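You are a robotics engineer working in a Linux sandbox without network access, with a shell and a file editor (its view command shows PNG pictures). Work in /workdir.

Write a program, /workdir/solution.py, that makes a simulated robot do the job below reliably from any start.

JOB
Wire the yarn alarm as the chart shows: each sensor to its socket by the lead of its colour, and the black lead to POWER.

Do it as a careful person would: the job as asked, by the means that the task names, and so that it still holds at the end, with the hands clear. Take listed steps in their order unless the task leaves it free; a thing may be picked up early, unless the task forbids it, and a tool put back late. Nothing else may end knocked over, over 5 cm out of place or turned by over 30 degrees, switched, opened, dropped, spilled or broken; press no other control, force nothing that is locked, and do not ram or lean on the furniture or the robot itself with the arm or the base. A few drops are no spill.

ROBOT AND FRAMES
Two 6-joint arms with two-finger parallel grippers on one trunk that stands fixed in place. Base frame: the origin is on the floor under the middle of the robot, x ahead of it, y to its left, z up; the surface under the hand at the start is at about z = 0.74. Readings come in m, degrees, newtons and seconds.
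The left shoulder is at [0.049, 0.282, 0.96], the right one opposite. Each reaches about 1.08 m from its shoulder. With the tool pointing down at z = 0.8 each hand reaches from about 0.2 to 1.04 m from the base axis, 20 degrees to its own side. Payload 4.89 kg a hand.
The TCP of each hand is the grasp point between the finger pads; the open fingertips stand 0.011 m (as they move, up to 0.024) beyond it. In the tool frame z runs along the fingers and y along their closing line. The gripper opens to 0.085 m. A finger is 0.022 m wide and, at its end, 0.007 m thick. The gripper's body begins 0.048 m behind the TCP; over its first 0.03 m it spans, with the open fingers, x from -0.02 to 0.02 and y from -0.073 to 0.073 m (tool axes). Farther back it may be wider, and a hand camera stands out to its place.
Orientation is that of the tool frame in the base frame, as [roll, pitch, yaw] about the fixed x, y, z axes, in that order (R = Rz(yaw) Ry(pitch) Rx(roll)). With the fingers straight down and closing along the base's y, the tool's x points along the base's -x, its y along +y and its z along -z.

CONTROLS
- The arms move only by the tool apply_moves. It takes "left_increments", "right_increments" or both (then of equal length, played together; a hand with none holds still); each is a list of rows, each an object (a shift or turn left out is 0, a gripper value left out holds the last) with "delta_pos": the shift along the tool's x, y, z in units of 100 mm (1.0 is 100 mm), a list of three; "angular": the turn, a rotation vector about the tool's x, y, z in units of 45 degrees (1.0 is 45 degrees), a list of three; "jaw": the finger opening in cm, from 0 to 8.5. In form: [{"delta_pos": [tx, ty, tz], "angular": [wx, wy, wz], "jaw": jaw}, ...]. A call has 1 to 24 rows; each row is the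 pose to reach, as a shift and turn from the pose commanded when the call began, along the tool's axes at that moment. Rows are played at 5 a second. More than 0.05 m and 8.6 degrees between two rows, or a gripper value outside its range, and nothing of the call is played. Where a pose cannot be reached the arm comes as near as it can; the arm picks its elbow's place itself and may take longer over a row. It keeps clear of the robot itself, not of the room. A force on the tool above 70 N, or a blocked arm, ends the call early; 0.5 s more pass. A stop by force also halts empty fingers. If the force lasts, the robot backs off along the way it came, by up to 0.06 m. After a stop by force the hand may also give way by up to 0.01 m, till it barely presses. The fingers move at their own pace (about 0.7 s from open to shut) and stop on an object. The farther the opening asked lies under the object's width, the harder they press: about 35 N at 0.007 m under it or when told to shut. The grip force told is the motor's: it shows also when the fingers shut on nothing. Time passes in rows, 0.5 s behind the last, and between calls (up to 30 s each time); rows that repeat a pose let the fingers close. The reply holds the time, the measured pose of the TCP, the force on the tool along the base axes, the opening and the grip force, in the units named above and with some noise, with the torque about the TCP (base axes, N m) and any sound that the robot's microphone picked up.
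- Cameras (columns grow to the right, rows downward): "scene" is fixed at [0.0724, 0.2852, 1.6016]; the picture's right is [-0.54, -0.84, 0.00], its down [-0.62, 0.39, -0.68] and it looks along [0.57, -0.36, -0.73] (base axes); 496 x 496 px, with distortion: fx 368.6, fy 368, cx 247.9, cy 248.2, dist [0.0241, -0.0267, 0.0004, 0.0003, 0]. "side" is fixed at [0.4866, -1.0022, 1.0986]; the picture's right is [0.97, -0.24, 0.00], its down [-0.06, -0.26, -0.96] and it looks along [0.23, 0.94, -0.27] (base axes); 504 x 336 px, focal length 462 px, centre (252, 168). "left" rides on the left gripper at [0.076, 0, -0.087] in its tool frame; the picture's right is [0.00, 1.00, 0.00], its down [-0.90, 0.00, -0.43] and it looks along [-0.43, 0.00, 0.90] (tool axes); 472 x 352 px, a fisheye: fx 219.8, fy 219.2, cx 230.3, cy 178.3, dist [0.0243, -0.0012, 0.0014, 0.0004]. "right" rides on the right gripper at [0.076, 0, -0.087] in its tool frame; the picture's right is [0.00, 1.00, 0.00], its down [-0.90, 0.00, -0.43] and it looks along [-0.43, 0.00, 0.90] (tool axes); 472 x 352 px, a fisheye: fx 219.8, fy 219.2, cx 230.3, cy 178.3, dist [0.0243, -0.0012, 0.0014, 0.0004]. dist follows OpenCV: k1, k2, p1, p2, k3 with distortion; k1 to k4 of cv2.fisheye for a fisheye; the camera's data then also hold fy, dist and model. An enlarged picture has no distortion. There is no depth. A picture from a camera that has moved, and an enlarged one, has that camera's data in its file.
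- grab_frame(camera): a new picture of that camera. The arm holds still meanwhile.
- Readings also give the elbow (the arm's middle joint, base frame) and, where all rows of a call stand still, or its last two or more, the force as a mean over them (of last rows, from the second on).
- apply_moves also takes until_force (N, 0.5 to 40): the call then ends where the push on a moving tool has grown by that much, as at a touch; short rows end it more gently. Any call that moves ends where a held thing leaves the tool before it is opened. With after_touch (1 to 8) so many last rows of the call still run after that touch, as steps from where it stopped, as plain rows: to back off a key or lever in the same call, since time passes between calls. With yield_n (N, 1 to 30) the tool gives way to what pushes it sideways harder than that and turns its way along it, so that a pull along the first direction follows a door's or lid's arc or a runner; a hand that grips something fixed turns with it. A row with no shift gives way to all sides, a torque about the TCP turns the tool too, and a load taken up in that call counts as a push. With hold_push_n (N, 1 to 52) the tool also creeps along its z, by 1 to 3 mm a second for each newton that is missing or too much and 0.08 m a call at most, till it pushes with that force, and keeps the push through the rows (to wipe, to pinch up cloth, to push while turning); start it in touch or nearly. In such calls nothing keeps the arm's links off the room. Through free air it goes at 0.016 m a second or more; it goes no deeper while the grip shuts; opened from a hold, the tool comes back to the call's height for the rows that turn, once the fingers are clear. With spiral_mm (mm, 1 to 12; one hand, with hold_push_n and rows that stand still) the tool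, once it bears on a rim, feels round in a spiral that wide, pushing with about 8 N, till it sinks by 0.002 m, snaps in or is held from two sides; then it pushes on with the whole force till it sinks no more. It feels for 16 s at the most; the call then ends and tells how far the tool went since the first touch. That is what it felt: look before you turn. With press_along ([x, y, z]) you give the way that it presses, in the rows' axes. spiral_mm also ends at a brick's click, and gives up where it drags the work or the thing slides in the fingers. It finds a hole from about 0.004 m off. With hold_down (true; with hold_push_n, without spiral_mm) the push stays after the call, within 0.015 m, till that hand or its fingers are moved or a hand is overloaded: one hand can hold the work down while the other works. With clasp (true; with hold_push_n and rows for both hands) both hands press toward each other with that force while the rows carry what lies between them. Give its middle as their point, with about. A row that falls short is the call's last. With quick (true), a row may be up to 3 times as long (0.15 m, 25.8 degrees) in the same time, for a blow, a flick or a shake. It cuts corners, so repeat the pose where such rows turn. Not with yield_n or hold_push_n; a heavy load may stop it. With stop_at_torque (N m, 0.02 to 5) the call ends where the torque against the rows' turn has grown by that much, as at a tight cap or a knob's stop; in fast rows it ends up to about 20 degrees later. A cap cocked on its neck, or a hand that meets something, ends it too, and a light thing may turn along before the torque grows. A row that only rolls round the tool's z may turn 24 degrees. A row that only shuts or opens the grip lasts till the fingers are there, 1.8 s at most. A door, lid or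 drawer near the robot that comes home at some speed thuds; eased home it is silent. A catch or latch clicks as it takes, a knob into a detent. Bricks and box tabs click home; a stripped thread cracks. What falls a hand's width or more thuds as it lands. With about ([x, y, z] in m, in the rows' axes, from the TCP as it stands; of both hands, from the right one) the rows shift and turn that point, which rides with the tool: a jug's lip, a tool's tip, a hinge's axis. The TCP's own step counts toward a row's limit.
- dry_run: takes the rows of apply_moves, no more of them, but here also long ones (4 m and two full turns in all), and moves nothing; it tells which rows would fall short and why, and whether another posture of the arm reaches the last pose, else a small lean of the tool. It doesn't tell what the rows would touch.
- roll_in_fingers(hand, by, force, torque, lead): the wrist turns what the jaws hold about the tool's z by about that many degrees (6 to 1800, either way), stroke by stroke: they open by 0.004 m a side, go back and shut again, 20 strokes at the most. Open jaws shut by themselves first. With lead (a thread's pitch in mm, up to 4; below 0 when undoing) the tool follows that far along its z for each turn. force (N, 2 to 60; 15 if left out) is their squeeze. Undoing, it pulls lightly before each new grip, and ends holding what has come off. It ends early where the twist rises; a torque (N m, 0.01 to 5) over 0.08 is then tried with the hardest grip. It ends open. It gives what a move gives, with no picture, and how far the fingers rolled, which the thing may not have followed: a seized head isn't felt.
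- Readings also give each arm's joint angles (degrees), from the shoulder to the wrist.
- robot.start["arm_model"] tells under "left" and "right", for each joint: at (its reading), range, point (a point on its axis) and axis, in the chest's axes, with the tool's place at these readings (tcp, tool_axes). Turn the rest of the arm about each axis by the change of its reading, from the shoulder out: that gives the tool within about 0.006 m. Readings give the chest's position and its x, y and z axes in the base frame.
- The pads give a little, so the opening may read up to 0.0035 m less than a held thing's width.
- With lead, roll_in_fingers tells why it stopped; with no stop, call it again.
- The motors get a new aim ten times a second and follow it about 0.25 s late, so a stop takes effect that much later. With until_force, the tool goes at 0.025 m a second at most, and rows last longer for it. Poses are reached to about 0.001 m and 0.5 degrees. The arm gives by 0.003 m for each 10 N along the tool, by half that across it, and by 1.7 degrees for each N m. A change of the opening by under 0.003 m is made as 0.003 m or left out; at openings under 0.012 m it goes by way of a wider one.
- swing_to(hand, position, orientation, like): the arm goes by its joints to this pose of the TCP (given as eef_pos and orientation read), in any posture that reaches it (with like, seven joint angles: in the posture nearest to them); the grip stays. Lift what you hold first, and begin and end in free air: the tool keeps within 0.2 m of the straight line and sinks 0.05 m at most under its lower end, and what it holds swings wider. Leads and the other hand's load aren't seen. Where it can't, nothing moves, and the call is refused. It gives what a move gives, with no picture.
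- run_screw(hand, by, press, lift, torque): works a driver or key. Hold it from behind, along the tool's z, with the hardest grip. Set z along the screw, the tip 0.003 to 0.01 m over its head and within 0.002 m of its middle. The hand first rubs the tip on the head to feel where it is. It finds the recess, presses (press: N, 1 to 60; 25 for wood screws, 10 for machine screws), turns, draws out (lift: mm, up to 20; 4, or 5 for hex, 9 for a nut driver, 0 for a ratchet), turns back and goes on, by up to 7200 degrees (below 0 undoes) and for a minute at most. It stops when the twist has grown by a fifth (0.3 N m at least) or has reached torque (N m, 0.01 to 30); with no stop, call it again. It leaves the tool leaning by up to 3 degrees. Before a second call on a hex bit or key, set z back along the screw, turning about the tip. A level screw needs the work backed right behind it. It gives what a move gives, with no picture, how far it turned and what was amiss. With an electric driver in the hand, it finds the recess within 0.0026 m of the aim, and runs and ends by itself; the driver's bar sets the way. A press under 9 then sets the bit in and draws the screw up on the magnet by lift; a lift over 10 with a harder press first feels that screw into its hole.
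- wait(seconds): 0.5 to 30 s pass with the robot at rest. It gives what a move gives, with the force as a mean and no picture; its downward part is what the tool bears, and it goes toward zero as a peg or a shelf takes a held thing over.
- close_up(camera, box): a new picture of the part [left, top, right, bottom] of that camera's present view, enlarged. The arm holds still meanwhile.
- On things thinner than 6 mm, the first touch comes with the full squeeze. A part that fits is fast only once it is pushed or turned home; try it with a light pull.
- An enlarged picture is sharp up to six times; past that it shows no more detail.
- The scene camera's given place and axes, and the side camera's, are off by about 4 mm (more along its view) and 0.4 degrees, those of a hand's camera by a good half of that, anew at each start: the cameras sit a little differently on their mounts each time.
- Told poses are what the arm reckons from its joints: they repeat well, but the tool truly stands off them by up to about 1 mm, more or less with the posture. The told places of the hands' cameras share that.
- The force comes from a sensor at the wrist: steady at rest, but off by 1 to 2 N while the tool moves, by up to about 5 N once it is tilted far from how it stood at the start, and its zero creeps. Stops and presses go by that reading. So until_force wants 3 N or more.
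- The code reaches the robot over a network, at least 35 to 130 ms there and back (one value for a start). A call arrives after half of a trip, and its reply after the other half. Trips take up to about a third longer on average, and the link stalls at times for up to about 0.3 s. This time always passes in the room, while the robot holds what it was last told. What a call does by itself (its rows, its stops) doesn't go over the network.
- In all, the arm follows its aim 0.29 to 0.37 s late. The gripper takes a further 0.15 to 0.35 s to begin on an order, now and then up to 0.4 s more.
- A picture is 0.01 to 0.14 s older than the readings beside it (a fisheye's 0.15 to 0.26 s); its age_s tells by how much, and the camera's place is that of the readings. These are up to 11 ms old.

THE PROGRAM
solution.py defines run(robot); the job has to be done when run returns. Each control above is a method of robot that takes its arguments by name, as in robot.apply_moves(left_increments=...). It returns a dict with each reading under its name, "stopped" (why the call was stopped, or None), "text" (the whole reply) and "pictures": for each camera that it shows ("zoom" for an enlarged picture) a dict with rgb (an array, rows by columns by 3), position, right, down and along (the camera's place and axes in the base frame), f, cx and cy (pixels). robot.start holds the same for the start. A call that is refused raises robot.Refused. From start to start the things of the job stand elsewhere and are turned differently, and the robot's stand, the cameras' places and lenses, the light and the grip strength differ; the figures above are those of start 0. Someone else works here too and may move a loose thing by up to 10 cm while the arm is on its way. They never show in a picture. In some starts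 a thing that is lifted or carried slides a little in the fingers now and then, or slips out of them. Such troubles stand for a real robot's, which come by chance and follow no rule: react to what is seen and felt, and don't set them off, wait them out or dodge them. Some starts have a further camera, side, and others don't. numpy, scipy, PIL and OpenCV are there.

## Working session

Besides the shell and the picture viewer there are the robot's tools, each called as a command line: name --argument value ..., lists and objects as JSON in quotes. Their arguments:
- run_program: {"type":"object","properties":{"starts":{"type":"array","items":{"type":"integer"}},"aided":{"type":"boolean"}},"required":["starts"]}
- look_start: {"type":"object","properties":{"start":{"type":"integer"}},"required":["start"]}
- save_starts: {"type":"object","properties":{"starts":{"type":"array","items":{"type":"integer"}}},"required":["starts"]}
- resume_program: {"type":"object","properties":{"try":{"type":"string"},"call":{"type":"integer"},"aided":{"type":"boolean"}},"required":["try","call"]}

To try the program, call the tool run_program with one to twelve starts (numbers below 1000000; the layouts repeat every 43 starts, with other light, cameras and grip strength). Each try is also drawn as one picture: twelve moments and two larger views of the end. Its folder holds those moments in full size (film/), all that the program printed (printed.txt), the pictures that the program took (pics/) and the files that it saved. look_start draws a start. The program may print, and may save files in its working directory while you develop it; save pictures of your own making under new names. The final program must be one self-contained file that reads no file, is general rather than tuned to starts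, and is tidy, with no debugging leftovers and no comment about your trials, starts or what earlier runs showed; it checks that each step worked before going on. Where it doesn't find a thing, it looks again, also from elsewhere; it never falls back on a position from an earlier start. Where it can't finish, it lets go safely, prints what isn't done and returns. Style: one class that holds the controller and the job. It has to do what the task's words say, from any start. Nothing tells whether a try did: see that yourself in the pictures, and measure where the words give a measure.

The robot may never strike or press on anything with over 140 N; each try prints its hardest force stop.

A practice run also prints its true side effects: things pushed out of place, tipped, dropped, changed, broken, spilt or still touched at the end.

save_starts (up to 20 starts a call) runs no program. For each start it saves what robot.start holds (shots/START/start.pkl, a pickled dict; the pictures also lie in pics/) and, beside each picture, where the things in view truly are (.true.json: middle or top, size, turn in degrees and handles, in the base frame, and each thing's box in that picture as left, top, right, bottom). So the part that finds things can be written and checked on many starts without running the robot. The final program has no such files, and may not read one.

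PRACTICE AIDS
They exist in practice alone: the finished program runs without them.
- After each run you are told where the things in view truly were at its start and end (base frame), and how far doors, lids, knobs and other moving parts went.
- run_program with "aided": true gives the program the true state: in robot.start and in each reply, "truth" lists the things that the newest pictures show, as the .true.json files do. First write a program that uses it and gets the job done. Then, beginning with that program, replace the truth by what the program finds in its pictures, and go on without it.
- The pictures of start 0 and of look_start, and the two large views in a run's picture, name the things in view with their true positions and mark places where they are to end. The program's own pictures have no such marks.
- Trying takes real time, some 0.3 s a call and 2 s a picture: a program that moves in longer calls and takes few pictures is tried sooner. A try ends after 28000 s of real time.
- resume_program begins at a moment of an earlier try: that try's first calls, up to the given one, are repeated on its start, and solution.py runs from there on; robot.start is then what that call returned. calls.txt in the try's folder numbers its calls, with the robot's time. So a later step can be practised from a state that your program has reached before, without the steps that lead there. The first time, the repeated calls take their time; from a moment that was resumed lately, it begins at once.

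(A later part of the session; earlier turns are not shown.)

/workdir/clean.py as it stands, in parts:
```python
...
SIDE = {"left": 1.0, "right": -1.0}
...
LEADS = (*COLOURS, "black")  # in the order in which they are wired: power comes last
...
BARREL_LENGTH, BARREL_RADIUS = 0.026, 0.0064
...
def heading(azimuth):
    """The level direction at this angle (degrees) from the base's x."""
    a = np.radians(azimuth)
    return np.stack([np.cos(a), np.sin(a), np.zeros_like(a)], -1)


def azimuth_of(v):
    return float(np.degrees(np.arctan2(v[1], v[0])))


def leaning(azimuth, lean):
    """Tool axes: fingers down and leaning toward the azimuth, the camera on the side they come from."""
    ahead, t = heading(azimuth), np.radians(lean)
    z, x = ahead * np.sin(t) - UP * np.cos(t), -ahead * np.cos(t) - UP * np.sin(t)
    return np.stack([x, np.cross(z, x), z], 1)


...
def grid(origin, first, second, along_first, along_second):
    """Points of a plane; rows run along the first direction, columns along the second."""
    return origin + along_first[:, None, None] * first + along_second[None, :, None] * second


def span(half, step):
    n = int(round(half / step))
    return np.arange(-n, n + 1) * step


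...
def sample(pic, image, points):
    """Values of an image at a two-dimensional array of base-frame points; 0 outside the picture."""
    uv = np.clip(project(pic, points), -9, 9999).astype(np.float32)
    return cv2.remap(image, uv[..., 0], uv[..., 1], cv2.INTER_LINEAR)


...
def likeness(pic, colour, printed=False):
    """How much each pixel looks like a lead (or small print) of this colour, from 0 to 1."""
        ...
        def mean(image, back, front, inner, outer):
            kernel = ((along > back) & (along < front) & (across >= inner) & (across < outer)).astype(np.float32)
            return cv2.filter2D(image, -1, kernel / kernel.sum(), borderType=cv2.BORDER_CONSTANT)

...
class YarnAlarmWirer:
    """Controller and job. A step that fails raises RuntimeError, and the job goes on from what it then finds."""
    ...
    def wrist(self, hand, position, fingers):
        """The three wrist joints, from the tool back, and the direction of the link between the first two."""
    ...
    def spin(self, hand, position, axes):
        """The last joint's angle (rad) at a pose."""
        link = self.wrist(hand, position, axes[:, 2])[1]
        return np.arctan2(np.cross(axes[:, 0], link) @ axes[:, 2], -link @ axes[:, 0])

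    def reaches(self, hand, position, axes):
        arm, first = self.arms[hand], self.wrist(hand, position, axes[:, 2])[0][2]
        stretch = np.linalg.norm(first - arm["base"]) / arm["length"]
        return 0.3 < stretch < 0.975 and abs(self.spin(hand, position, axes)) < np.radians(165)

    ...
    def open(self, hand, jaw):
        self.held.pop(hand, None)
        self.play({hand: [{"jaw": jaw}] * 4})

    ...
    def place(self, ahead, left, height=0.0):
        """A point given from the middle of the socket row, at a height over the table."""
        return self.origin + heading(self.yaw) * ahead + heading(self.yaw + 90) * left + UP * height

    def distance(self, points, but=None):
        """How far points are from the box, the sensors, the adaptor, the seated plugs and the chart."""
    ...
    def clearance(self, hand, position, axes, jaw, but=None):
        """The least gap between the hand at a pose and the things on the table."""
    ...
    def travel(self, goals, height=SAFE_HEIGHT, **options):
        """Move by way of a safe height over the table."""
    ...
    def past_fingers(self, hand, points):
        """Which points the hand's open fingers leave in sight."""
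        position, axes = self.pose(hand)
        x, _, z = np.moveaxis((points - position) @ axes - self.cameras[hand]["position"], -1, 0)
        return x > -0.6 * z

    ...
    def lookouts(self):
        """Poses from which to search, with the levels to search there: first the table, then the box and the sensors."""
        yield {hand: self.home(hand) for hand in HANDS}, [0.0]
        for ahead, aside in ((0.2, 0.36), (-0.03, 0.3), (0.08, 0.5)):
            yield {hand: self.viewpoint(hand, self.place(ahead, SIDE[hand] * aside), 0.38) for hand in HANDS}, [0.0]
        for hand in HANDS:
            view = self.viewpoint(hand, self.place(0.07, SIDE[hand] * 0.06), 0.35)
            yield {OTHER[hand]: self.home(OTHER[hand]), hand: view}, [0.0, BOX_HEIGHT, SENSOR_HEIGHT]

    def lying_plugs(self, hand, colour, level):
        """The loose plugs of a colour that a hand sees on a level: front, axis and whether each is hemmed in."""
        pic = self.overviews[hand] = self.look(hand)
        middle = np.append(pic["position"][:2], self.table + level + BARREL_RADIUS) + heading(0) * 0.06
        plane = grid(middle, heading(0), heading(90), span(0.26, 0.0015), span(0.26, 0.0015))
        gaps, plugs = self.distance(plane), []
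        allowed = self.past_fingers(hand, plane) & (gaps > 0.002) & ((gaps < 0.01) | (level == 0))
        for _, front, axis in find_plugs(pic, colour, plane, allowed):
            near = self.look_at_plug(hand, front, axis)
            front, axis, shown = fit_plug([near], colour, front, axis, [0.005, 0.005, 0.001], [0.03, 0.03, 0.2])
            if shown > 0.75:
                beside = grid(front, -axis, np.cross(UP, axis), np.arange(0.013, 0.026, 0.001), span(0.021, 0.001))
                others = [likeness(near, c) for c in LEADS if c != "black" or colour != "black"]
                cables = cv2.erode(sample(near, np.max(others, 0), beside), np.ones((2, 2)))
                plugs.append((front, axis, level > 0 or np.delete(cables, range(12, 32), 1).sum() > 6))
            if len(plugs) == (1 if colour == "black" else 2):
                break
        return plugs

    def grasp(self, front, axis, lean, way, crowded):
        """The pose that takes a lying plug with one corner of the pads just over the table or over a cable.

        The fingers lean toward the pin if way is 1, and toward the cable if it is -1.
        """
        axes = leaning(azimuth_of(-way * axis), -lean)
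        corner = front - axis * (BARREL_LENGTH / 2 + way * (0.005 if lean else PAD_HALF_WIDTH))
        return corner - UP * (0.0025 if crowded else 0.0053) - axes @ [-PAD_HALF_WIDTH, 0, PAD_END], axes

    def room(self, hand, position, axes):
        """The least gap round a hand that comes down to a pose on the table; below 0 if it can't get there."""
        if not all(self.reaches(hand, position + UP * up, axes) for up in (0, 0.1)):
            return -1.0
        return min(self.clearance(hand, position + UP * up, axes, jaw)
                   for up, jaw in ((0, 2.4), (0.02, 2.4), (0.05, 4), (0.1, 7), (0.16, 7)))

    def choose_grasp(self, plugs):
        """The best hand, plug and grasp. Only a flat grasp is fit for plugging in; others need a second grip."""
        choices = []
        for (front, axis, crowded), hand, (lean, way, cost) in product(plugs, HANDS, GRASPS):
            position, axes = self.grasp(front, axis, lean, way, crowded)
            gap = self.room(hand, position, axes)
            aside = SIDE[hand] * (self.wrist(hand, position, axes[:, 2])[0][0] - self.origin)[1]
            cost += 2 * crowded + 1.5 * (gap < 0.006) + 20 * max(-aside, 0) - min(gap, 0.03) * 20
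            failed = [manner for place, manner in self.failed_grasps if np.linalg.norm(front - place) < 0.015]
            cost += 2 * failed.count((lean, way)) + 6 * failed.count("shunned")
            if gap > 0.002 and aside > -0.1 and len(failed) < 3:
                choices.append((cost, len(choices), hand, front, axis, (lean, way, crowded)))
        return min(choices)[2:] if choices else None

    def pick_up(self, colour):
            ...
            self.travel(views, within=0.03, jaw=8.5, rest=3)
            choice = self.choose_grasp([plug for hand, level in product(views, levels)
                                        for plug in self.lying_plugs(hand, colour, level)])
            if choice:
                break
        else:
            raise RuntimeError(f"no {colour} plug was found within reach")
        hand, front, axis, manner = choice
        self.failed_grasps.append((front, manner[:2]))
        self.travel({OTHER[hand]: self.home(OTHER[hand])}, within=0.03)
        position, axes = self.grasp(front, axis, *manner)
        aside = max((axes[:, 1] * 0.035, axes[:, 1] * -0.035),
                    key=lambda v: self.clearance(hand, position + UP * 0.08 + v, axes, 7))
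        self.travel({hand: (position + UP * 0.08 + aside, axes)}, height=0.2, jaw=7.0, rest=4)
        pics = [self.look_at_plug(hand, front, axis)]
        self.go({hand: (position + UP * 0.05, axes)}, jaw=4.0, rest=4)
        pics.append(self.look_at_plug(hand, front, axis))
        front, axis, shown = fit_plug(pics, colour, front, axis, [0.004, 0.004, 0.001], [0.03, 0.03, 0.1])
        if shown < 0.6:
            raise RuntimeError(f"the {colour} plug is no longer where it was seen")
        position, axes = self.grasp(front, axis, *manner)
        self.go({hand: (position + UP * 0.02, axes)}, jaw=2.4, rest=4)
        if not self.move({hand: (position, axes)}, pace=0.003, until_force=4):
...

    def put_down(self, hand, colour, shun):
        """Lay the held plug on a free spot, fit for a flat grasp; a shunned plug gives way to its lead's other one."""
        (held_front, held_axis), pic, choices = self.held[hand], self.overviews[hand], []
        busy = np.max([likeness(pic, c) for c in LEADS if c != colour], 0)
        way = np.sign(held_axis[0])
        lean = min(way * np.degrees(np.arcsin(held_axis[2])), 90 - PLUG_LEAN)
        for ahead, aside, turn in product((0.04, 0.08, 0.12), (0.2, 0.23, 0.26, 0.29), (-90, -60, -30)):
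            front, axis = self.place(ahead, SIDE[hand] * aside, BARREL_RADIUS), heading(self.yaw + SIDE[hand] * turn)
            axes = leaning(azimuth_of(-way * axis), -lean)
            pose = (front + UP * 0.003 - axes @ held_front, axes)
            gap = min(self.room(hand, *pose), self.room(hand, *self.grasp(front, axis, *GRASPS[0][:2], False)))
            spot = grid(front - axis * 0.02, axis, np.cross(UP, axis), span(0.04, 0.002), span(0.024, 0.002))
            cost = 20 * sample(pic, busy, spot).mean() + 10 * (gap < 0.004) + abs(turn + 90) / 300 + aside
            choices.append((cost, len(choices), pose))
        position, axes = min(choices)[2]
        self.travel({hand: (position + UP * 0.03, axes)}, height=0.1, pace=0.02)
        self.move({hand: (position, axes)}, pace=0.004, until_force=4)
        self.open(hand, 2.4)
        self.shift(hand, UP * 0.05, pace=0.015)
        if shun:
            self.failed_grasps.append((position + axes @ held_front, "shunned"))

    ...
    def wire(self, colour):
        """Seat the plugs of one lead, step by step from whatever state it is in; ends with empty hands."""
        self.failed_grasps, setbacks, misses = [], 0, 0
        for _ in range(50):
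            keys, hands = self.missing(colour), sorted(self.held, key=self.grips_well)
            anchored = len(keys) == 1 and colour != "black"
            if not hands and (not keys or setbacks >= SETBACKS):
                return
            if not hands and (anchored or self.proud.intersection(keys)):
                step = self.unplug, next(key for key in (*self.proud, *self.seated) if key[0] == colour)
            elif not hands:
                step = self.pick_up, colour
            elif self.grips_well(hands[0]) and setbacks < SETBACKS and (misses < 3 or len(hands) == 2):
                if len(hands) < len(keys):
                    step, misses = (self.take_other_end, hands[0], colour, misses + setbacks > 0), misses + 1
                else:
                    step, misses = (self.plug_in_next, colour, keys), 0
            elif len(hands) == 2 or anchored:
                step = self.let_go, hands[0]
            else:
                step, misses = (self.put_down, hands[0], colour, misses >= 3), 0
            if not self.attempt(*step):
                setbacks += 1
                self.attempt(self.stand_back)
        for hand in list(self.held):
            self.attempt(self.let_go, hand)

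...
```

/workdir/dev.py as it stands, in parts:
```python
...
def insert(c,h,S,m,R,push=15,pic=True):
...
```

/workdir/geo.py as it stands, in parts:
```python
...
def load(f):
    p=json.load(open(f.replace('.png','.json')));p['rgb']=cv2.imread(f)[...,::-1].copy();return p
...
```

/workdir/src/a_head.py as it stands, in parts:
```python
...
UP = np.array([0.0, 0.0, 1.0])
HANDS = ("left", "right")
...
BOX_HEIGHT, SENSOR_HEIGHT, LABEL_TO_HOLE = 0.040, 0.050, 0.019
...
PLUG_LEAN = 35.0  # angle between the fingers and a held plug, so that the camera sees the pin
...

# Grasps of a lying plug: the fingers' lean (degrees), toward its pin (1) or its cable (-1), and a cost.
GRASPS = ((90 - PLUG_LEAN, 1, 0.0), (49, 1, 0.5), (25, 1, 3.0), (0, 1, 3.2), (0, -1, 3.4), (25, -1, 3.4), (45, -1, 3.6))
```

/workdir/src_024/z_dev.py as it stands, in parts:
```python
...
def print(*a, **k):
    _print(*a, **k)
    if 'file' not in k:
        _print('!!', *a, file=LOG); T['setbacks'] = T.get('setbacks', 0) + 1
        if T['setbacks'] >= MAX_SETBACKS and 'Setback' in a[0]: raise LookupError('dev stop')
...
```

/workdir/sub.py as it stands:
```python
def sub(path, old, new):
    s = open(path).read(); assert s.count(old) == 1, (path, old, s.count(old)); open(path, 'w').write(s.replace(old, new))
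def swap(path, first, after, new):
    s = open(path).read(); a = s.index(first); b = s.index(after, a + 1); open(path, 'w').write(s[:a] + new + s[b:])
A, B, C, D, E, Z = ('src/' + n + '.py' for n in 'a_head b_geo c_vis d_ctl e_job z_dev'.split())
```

```bash
cd /workdir && grep -n -E "pick_up|put_down|plugs|grip|INJECT|!!" runs/025_start79/log.txt | sed -n '1,200p' | grep -A24 "INJECT.*black" | cut -c1-220; grep -h -A3 "put_down" runs/02[2-5]_start*/log.txt | grep -c put_down; for f in runs/02[345]_start*/log.txt; do awk -v f=$f '/put_down/{p=1;c=$0} p&&/plugs/{print f, c, $0; p=0}' $f | head -5; done | cut -c6-260
```

```text
644:#1534 INJECT ('black', 'socket') right
645:!! Setback: the plug has left the right hand.
646:#1543 t=2610 pick_up black
655:   plugs [] -> None
662:   plugs [] -> None
671:   plugs [] -> None
677:   plugs [([-0.108, 0.766, 0.007], 119, False)] -> ('left', array([-0.108,  0.766,  0.007]), (55.0, 1, np.False_))
679:!! Setback: the black plug is no longer where it was seen.
680:#1596 t=2656 pick_up black
689:   plugs [] -> None
696:   plugs [] -> None
705:   plugs [] -> None
711:   plugs [([-0.108, 0.766, 0.007], 120, False)] -> ('left', array([-0.108,  0.766,  0.007]), (49, 1, np.False_))
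713:!! Setback: the black plug is no longer where it was seen.
714:#1649 t=2700 pick_up black
723:   plugs [] -> None
730:   plugs [] -> None
739:   plugs [] -> None
748:   plugs [] -> None
761:   plugs [([-0.002, -0.12, 0.046], 134, True), ([0.118, -0.108, 0.056], 0, True), ([-0.002, -0.12, 0.046], 135, True), ([0.108, -0.095, 0.056], 0, True)] -> ('left', array([ 0.108, -0.095,  0.056]), (55.0, 1, True))
763:!! Setback: the black plug is no longer where it was seen.
764:#1727 t=2768 pick_up black
773:   plugs [] -> None
780:   plugs [] -> None
789:   plugs [] -> None
112
023_start100/log.txt #128 t=241 put_down left yellow    plugs [([0.041, 0.2, 0.007], -94, False), ([0.23, 0.22, 0.006], -48, False)] -> ('left', array([0.041, 0.2  , 0.007]), (55.0, 1, np.False_))
023_start59/log.txt #50 t=92 put_down right red    plugs [([-0.06, -0.291, 0.006], 146, False), ([0.079, -0.199, 0.007], 94, False)] -> ('right', array([-0.06 , -0.291,  0.006]), (55.0, 1, np.False_))
023_start61/log.txt #307 t=581 put_down left red    plugs [] -> None
023_start67/log.txt #133 t=248 put_down left yellow    plugs [([0.224, 0.261, 0.006], -39, False), ([0.041, 0.2, 0.006], -94, False)] -> ('left', array([0.224, 0.261, 0.006]), (55.0, 1, np.False_))
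023_start69/log.txt #50 t=89 put_down right red    plugs [([-0.019, -0.221, 0.006], 106, False), ([0.042, -0.204, 0.007], 73, False)] -> ('right', array([-0.019, -0.221,  0.006]), (55.0, 1, np.False_))
023_start69/log.txt #154 t=272 put_down left yellow    plugs [([0.242, 0.235, 0.006], -42, False), ([0.038, 0.198, 0.006], -103, False)] -> ('left', array([0.242, 0.235, 0.006]), (55.0, 1, np.False_))
023_start91/log.txt #136 t=247 put_down left yellow    plugs [([0.182, 0.231, 0.006], -80, False), ([0.122, 0.201, 0.006], -85, False)] -> ('left', array([0.182, 0.231, 0.006]), (55.0, 1, np.False_))
024_start102/log.txt #50 t=92 put_down right red    plugs [([-0.061, -0.291, 0.006], 146, False), ([0.077, -0.199, 0.006], 95, False)] -> ('right', array([-0.061, -0.291,  0.006]), (55.0, 1, np.False_))
024_start105/log.txt #222 t=400 put_down left green    plugs [([0.044, 0.201, 0.006], -76, False), ([0.133, 0.28, 0.006], -46, False)] -> ('left', array([0.044, 0.201, 0.006]), (55.0, 1, np.False_))
024_start112/log.txt #135 t=245 put_down left yellow    plugs [([0.241, 0.234, 0.006], -43, False), ([0.037, 0.2, 0.006], -102, False)] -> ('left', array([0.241, 0.234, 0.006]), (55.0, 1, np.False_))
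025_start73/log.txt #1180 t=1764 put_down right black    plugs [([0.036, -0.201, 0.006], 123, False)] -> ('right', array([ 0.036, -0.201,  0.006]), (49, 1, np.False_))
025_start76/log.txt #818 t=1368 put_down right black    plugs [([0.032, -0.204, 0.006], 133, False)] -> ('right', array([ 0.032, -0.204,  0.006]), (55.0, 1, np.False_))
025_start77/log.txt #460 t=845 put_down left blue    plugs [([0.039, 0.202, 0.006], -91, False), ([-0.01, 0.231, 0.007], -139, False)] -> ('left', array([0.039, 0.202, 0.006]), (55.0, 1, np.False_))
025_start77/log.txt #792 t=1365 put_down right black    plugs [([0.037, -0.203, 0.006], 124, False)] -> ('right', array([ 0.037, -0.203,  0.006]), (55.0, 1, np.False_))
025_start78/log.txt #927 t=1456 put_down right black    plugs [([0.04, -0.198, 0.006], 121, False)] -> ('right', array([ 0.04 , -0.198,  0.006]), (55.0, 1, np.False_))
025_start78/log.txt #1031 t=1623 put_down right black    plugs [([0.034, -0.199, 0.006], 125, False)] -> ('right', array([ 0.034, -0.199,  0.006]), (55.0, 1, np.False_))
025_start78/log.txt #1228 t=1894 put_down right black    plugs [([0.039, -0.2, 0.006], 143, False)] -> ('right', array([ 0.039, -0.2  ,  0.006]), (55.0, 1, np.False_))
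025_start79/log.txt #199 t=314 put_down left red    plugs [([0.063, 0.219, 0.006], 153, False)] -> ('left', array([0.063, 0.219, 0.006]), (0, 1, np.False_))
025_start79/log.txt #225 t=366 put_down left red    plugs [([0.101, 0.214, 0.006], 116, False)] -> ('left', array([0.101, 0.214, 0.006]), (25, -1, np.False_))
025_start79/log.txt #250 t=411 put_down left red    plugs [([0.09, 0.227, 0.005], -83, False)] -> ('left', array([0.09 , 0.227, 0.005]), (55.0, 1, np.False_))
025_start79/log.txt #441 t=767 put_down left yellow    plugs [([0.076, 0.195, 0.006], -120, False)] -> ('left', array([0.076, 0.195, 0.006]), (25, 1, np.False_))
025_start79/log.txt #467 t=812 put_down left yellow    plugs [([0.12, 0.2, 0.006], -89, False)] -> ('left', array([0.12 , 0.2  , 0.006]), (55.0, 1, np.False_))
025_start80/log.txt #1361 t=1959 put_down right black    plugs [([0.04, -0.203, 0.006], 119, False)] -> ('right', array([ 0.04 , -0.203,  0.006]), (55.0, 1, np.False_))
```

View /workdir/start0/pics/000_scene.png

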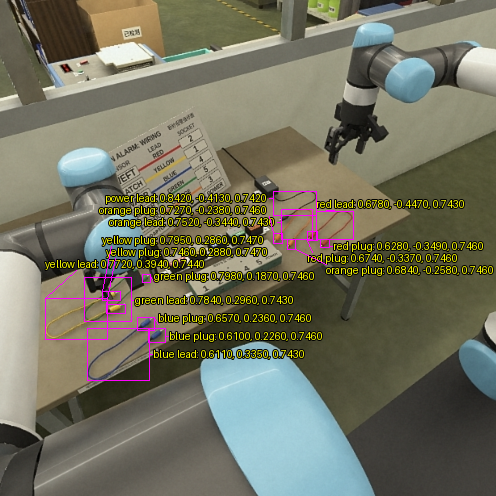

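```bash
cd /workdir && cp -r src src_025 && cat > /tmp/e1.py <<'EOF'
from sub import *
swap(A, '# Grasps of a lying plug', '(45, -1, 3.6))', '''# Grasps of a lying plug: the fingers' lean (degrees), toward its pin (1) or its cable (-1), their roll about the plug
# (degrees) and a cost. A roll brings the wrist nearer and so adds to the reach.
FLAT_GRASP = (90 - PLUG_LEAN, 1, 0)
GRASPS = {FLAT_GRASP: 0.0, (49, 1, 0): 0.5, (25, 1, 0): 3.0, (0, 1, 0): 3.2, (0, -1, 0): 3.4, (25, -1, 0): 3.4, (45, -1, 0): 3.6,
          **dict.fromkeys(product((0, 20), (1, -1), (10, -10)), 5.0)}
@@''')
sub(A, '\n@@(45, -1, 3.6))', '')
sub(E, '''first the table, then the box and the sensors."""''', '''first the table, then the top of the box."""''')
sub(E, '[0.0, BOX_HEIGHT, SENSOR_HEIGHT]', '[0.0, BOX_HEIGHT]')
sub(E, '''        gaps, plugs = self.distance(plane), []
        allowed = self.past_fingers(hand, plane) & (gaps > 0.002) & ((gaps < 0.01) | (level == 0))
''', '''        ahead, aside = (np.abs((plane - self.origin) @ heading(self.yaw + turn)) for turn in (0, 90))
        borne = (ahead < 0.04) & (aside < 0.14) if level else aside < 0.58
        allowed, plugs = borne & self.past_fingers(hand, plane) & (self.distance(plane) > 0.002), []
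''')
sub(E, 'def grasp(self, front, axis, lean, way, crowded):', 'def grasp(self, front, axis, lean, way, roll, crowded=False):')
sub(E, '''        axes = leaning(azimuth_of(-way * axis), -lean)
        corner = front''', '''        axes = Rotation.from_rotvec(axis * np.radians(roll)).as_matrix() @ leaning(azimuth_of(-way * axis), -lean)
        corner = front''')
sub(E, '(0.0025 if crowded else 0.0053)', '(0.0025 if crowded or roll else 0.0053)')
sub(E, '''        for (front, axis, crowded), hand, (lean, way, cost) in product(plugs, HANDS, GRASPS):
            position, axes = self.grasp(front, axis, lean, way, crowded)''', '''        for (front, axis, crowded), hand, (manner, cost) in product(plugs, HANDS, GRASPS.items()):
            position, axes = self.grasp(front, axis, *manner, crowded)''')
sub(E, '''[manner for place, manner in self.failed_grasps if''', '''[how for place, how in self.failed_grasps if''')
sub(E, 'failed.count((lean, way))', 'failed.count(manner)')
sub(E, '(lean, way, crowded)))', '(*manner, crowded)))')
sub(E, 'manner[:2]))', 'manner[:3]))')
sub(E, '''        aside = max((axes[:, 1] * 0.035, axes[:, 1] * -0.035),
                    key=lambda v: self.clearance(hand, position + UP * 0.08 + v, axes, 7))
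        self.travel({hand: (position + UP * 0.08 + aside, axes)}, height=0.2, jaw=7.0, rest=4)
''', '''        view = max((position + UP * 0.08 + axes[:, 1] * aside for aside in (0.035, -0.035)),
                   key=lambda p: self.clearance(hand, p, axes, 7) + 0.1 * self.reaches(hand, p, axes))
        self.travel({hand: (view, axes)}, height=0.2, jaw=7.0, rest=4)
''')
open('/dev/null','w')
EOF
python3 -c "import sys; sys.path.insert(0,'.'); exec(open('/tmp/e1.py').read())" && tail -8 src/a_head.py
```

```text
HOME = 0.0024  # a plug is home if its barrel is seen no higher than this over the hole
SETBACKS = 8  # after so many, a lead is left till the others are done

# Grasps of a lying plug: the fingers' lean (degrees), toward its pin (1) or its cable (-1), their roll about the plug
# (degrees) and a cost. A roll brings the wrist nearer and so adds to the reach.
FLAT_GRASP = (90 - PLUG_LEAN, 1, 0)
GRASPS = {FLAT_GRASP: 0.0, (49, 1, 0): 0.5, (25, 1, 0): 3.0, (0, 1, 0): 3.2, (0, -1, 0): 3.4, (25, -1, 0): 3.4, (45, -1, 0): 3.6,
          **dict.fromkeys(product((0, 20), (1, -1), (10, -10)), 5.0)}
```

```bash
cd /workdir && cat > /tmp/e2.py <<'EOF'
from sub import *
swap(A, '# Grasps of a lying plug', '(10, -10)), 5.0)}', '''# Grasps of a lying plug and their costs: the fingers' lean (degrees), toward its pin (1) or its cable (-1),
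# and their roll about it (degrees), which adds to the reach.
FLAT_GRASP = (90 - PLUG_LEAN, 1, 0)
GRASPS = {FLAT_GRASP: 0.0, (49, 1, 0): 0.5, (25, 1, 0): 3.0, (0, 1, 0): 3.2, (0, -1, 0): 3.4, (25, -1, 0): 3.4,
          (45, -1, 0): 3.6, **dict.fromkeys(product((0, 20), (1, -1), ''')
sub(E, '''        view = max((position + UP * 0.08 + axes[:, 1] * aside for aside in (0.035, -0.035)),
                   key=lambda p: self.clearance(hand, p, axes, 7) + 0.1 * self.reaches(hand, p, axes))
        self.travel({hand: (view, axes)}, height=0.2, jaw=7.0, rest=4)
''', '''        views = [(position + UP * 0.08 + axes[:, 1] * aside, axes) for aside in (0.035, -0.035)]
        views = [view for view in views if self.reaches(hand, *view) and self.clearance(hand, *view, 7) > 0.01] or views
        self.travel({hand: max(views, key=lambda view: self.clearance(hand, *view, 7))}, height=0.2, jaw=7.0, rest=4)
''')
swap(E, '    def put_down(', '        position, axes = min(choices)[2]', '''    def put_down(self, hand, colour, shun, repeats):
        """Lay the held plug on a free spot, fit for a flat grasp; a shunned plug gives way to its lead's other one.

        The cable may turn the plug once it is let go, so each repeat lays it at another angle.
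        """
        (held_front, held_axis), pic, choices = self.held[hand], self.overviews[hand], []
        busy = np.max([likeness(pic, c) for c in LEADS if c != colour], 0)
        way, turns = np.sign(held_axis[0]), (90, 60, 30)
        lean, wish = min(way * np.degrees(np.arcsin(held_axis[2])), 90 - PLUG_LEAN), turns[repeats % 3]
        for ahead, aside, turn in product((0.04, 0.08, 0.12, 0.0), (0.2, 0.23, 0.26, 0.29), turns):
            front = self.place(ahead, SIDE[hand] * aside, BARREL_RADIUS)
            axis, turned = heading(self.yaw - SIDE[hand] * np.array([turn, turn + 30]))
            axes = leaning(azimuth_of(-way * axis), -lean)
            pose = (front + UP * 0.003 - axes @ held_front, axes)
            needs = {10: (pose, self.grasp(front, axis, *FLAT_GRASP)), 0.3: (self.grasp(front, turned, *FLAT_GRASP),)}
            cost = sum(weight for weight, poses in needs.items() for p in poses if self.room(hand, *p) < 0.004)
            spot = grid(front - axis * 0.02, axis, np.cross(UP, axis), span(0.04, 0.002), span(0.024, 0.002))
            choices.append((cost + 20 * sample(pic, busy, spot).mean() + abs(turn - wish) / 300 + aside, len(choices), pose))
''')
sub(E, '''            needs = {10: (pose, self.grasp(front, axis, *FLAT_GRASP)), 0.3: (self.grasp(front, turned, *FLAT_GRASP),)}
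            cost = sum(weight for weight, poses in needs.items() for p in poses if self.room(hand, *p) < 0.004)
            spot = grid(front - axis * 0.02, axis, np.cross(UP, axis), span(0.04, 0.002), span(0.024, 0.002))
            choices.append((cost + 20 * sample(pic, busy, spot).mean() + abs(turn - wish) / 300 + aside, len(choices), pose))
''', '''            tight = [self.room(hand, *needed) < 0.004
                     for needed in (pose, self.grasp(front, axis, *FLAT_GRASP), self.grasp(front, turned, *FLAT_GRASP))]
            spot = grid(front - axis * 0.02, axis, np.cross(UP, axis), span(0.04, 0.002), span(0.024, 0.002))
            cost = 20 * sample(pic, busy, spot).mean() + np.dot(tight, [20, 10, 0.3]) + abs(turn - wish) / 300 + aside
            choices.append((cost, len(choices), pose))
''')
sub(E, 'self.failed_grasps, setbacks, misses = [], 0, 0', 'self.failed_grasps, setbacks, misses, laid = [], 0, 0, 0')
sub(E, '''                step, misses = (self.put_down, hands[0], colour, misses >= 3), 0
''', '''                step, misses = (self.put_down, hands[0], colour, misses >= 3, laid), 0
                setbacks, laid = setbacks + (laid > 2), laid + 1
''')
EOF
python3 -c "import sys; sys.path.insert(0,'.'); exec(open('/tmp/e2.py').read())" && tail -7 src/a_head.py && ./build.sh && cat > t_far.py <<'EOF'
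import pickle, numpy as np
from clean import *
def stretch(w,h,p,R):
    a=w.arms[h]; return np.linalg.norm(w.wrist(h,p,R[:,2])[0][2]-a['base'])/a['length']
for run,plugs in (('025_start73',[([0.9459,0.2754,0.747],[-0.555,-0.8319,0]),([0.9856,0.2487,0.7471],[-0.5556,-0.8315,0])]),('025_start80',[([0.9478,0.2636,0.7466],[-0.1582,-0.9874,0]),([0.9942,0.2465,0.7466],[-0.0569,-0.9984,0])])):
    st=pickle.load(open(f'runs/{run}/state.pkl','rb')); w=YarnAlarmWirer.__new__(YarnAlarmWirer); w.__dict__.update(st); w.seated={k for k in w.seated if k[0]=='red'}; w.failed_grasps=[]
    for f,a in plugs[:1]:
        print(run,f)
        for m,c in GRASPS.items():
            p,R=w.grasp(np.array(f),np.array(a),*m); h='left'
            print('  ',m,[round(float(stretch(w,h,p+UP*u,R)),3) for u in (0,.1)],round(np.degrees(w.spin(h,p,R))),[round(1000*w.clearance(h,p+UP*u,R,j)) for u,j in ((0,2.4),(.02,2.4),(.05,4),(.1,7),(.16,7))])
    print(w.choose_grasp([(np.array(f),np.array(a),False) for f,a in plugs]))
EOF
python3 t_far.py
```

```text
SETBACKS = 8  # after so many, a lead is left till the others are done

# Grasps of a lying plug and their costs: the fingers' lean (degrees), toward its pin (1) or its cable (-1),
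# and their roll about it (degrees), which adds to the reach.
FLAT_GRASP = (90 - PLUG_LEAN, 1, 0)
GRASPS = {FLAT_GRASP: 0.0, (49, 1, 0): 0.5, (25, 1, 0): 3.0, (0, 1, 0): 3.2, (0, -1, 0): 3.4, (25, -1, 0): 3.4,
          (45, -1, 0): 3.6, **dict.fromkeys(product((0, 20), (1, -1), (10, -10)), 5.0)}
1355 solution.py
025_start73 [0.9459, 0.2754, 0.747]
   (55.0, 1, 0) [1.144, 1.152] -31 [31, 34, 40, 69, 103]
   (49, 1, 0) [1.122, 1.132] -35 [30, 32, 39, 67, 103]
   (25, 1, 0) [1.041, 1.056] -48 [25, 27, 32, 60, 98]
   (0, 1, 0) [0.972, 0.987] -56 [15, 27, 32, 60, 94]
   (0, -1, 0) [0.972, 0.987] 124 [20, 27, 32, 60, 94]
   (25, -1, 0) [0.924, 0.933] 120 [-1, 11, 35, 61, 97]
   (45, -1, 0) [0.905, 0.904] 121 [-25, -11, 16, 53, 96]
   (0, 1, 10) [0.921, 0.935] -55 [14, 29, 32, 59, 90]
   (0, 1, -10) [1.027, 1.043] -58 [25, 26, 34, 63, 101]
   (0, -1, 10) [0.921, 0.935] 125 [19, 29, 32, 59, 90]
   (0, -1, -10) [1.027, 1.043] 122 [25, 26, 34, 63, 101]
   (20, 1, 10) [0.975, 0.989] -47 [23, 26, 31, 57, 93]
   (20, 1, -10) [1.078, 1.094] -53 [25, 25, 33, 62, 104]
   (20, -1, 10) [0.885, 0.894] 121 [-7, 13, 36, 62, 94]
   (20, -1, -10) [0.982, 0.995] 120 [10, 23, 38, 67, 104]
('left', array([0.9459, 0.2754, 0.747 ]), array([-0.555 , -0.8319,  0.    ]), (0, -1, 10, False))
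025_start80 [0.9478, 0.2636, 0.7466]
   (55.0, 1, 0) [1.014, 1.02] -55 [90, 94, 107, 119, 145]
   (49, 1, 0) [1.004, 1.012] -60 [88, 92, 105, 119, 144]
   (25, 1, 0) [0.978, 0.992] -73 [81, 85, 98, 114, 141]
   (0, 1, 0) [0.97, 0.985] -82 [54, 66, 88, 112, 138]
   (0, -1, 0) [0.97, 0.985] 98 [80, 86, 96, 112, 138]
   (25, -1, 0) [0.977, 0.988] 92 [33, 40, 57, 99, 132]
   (45, -1, 0) [0.992, 0.997] 85 [-9, 7, 18, 57, 114]
   (0, 1, 10) [0.914, 0.926] -81 [51, 63, 85, 117, 144]
   (0, 1, -10) [1.03, 1.047] -82 [64, 75, 94, 102, 128]
   (0, -1, 10) [0.914, 0.926] 99 [78, 86, 95, 117, 144]
   (0, -1, -10) [1.03, 1.047] 98 [81, 87, 94, 102, 128]
   (20, 1, 10) [0.92, 0.932] -74 [80, 84, 95, 119, 146]
   (20, 1, -10) [1.034, 1.05] -76 [81, 86, 100, 110, 134]
   (20, -1, 10) [0.922, 0.932] 93 [40, 47, 66, 107, 146]
   (20, -1, -10) [1.031, 1.045] 93 [49, 59, 76, 96, 124]
('left', array([0.9478, 0.2636, 0.7466]), array([-0.1582, -0.9874,  0.    ]), (0, 1, 10, False))
```

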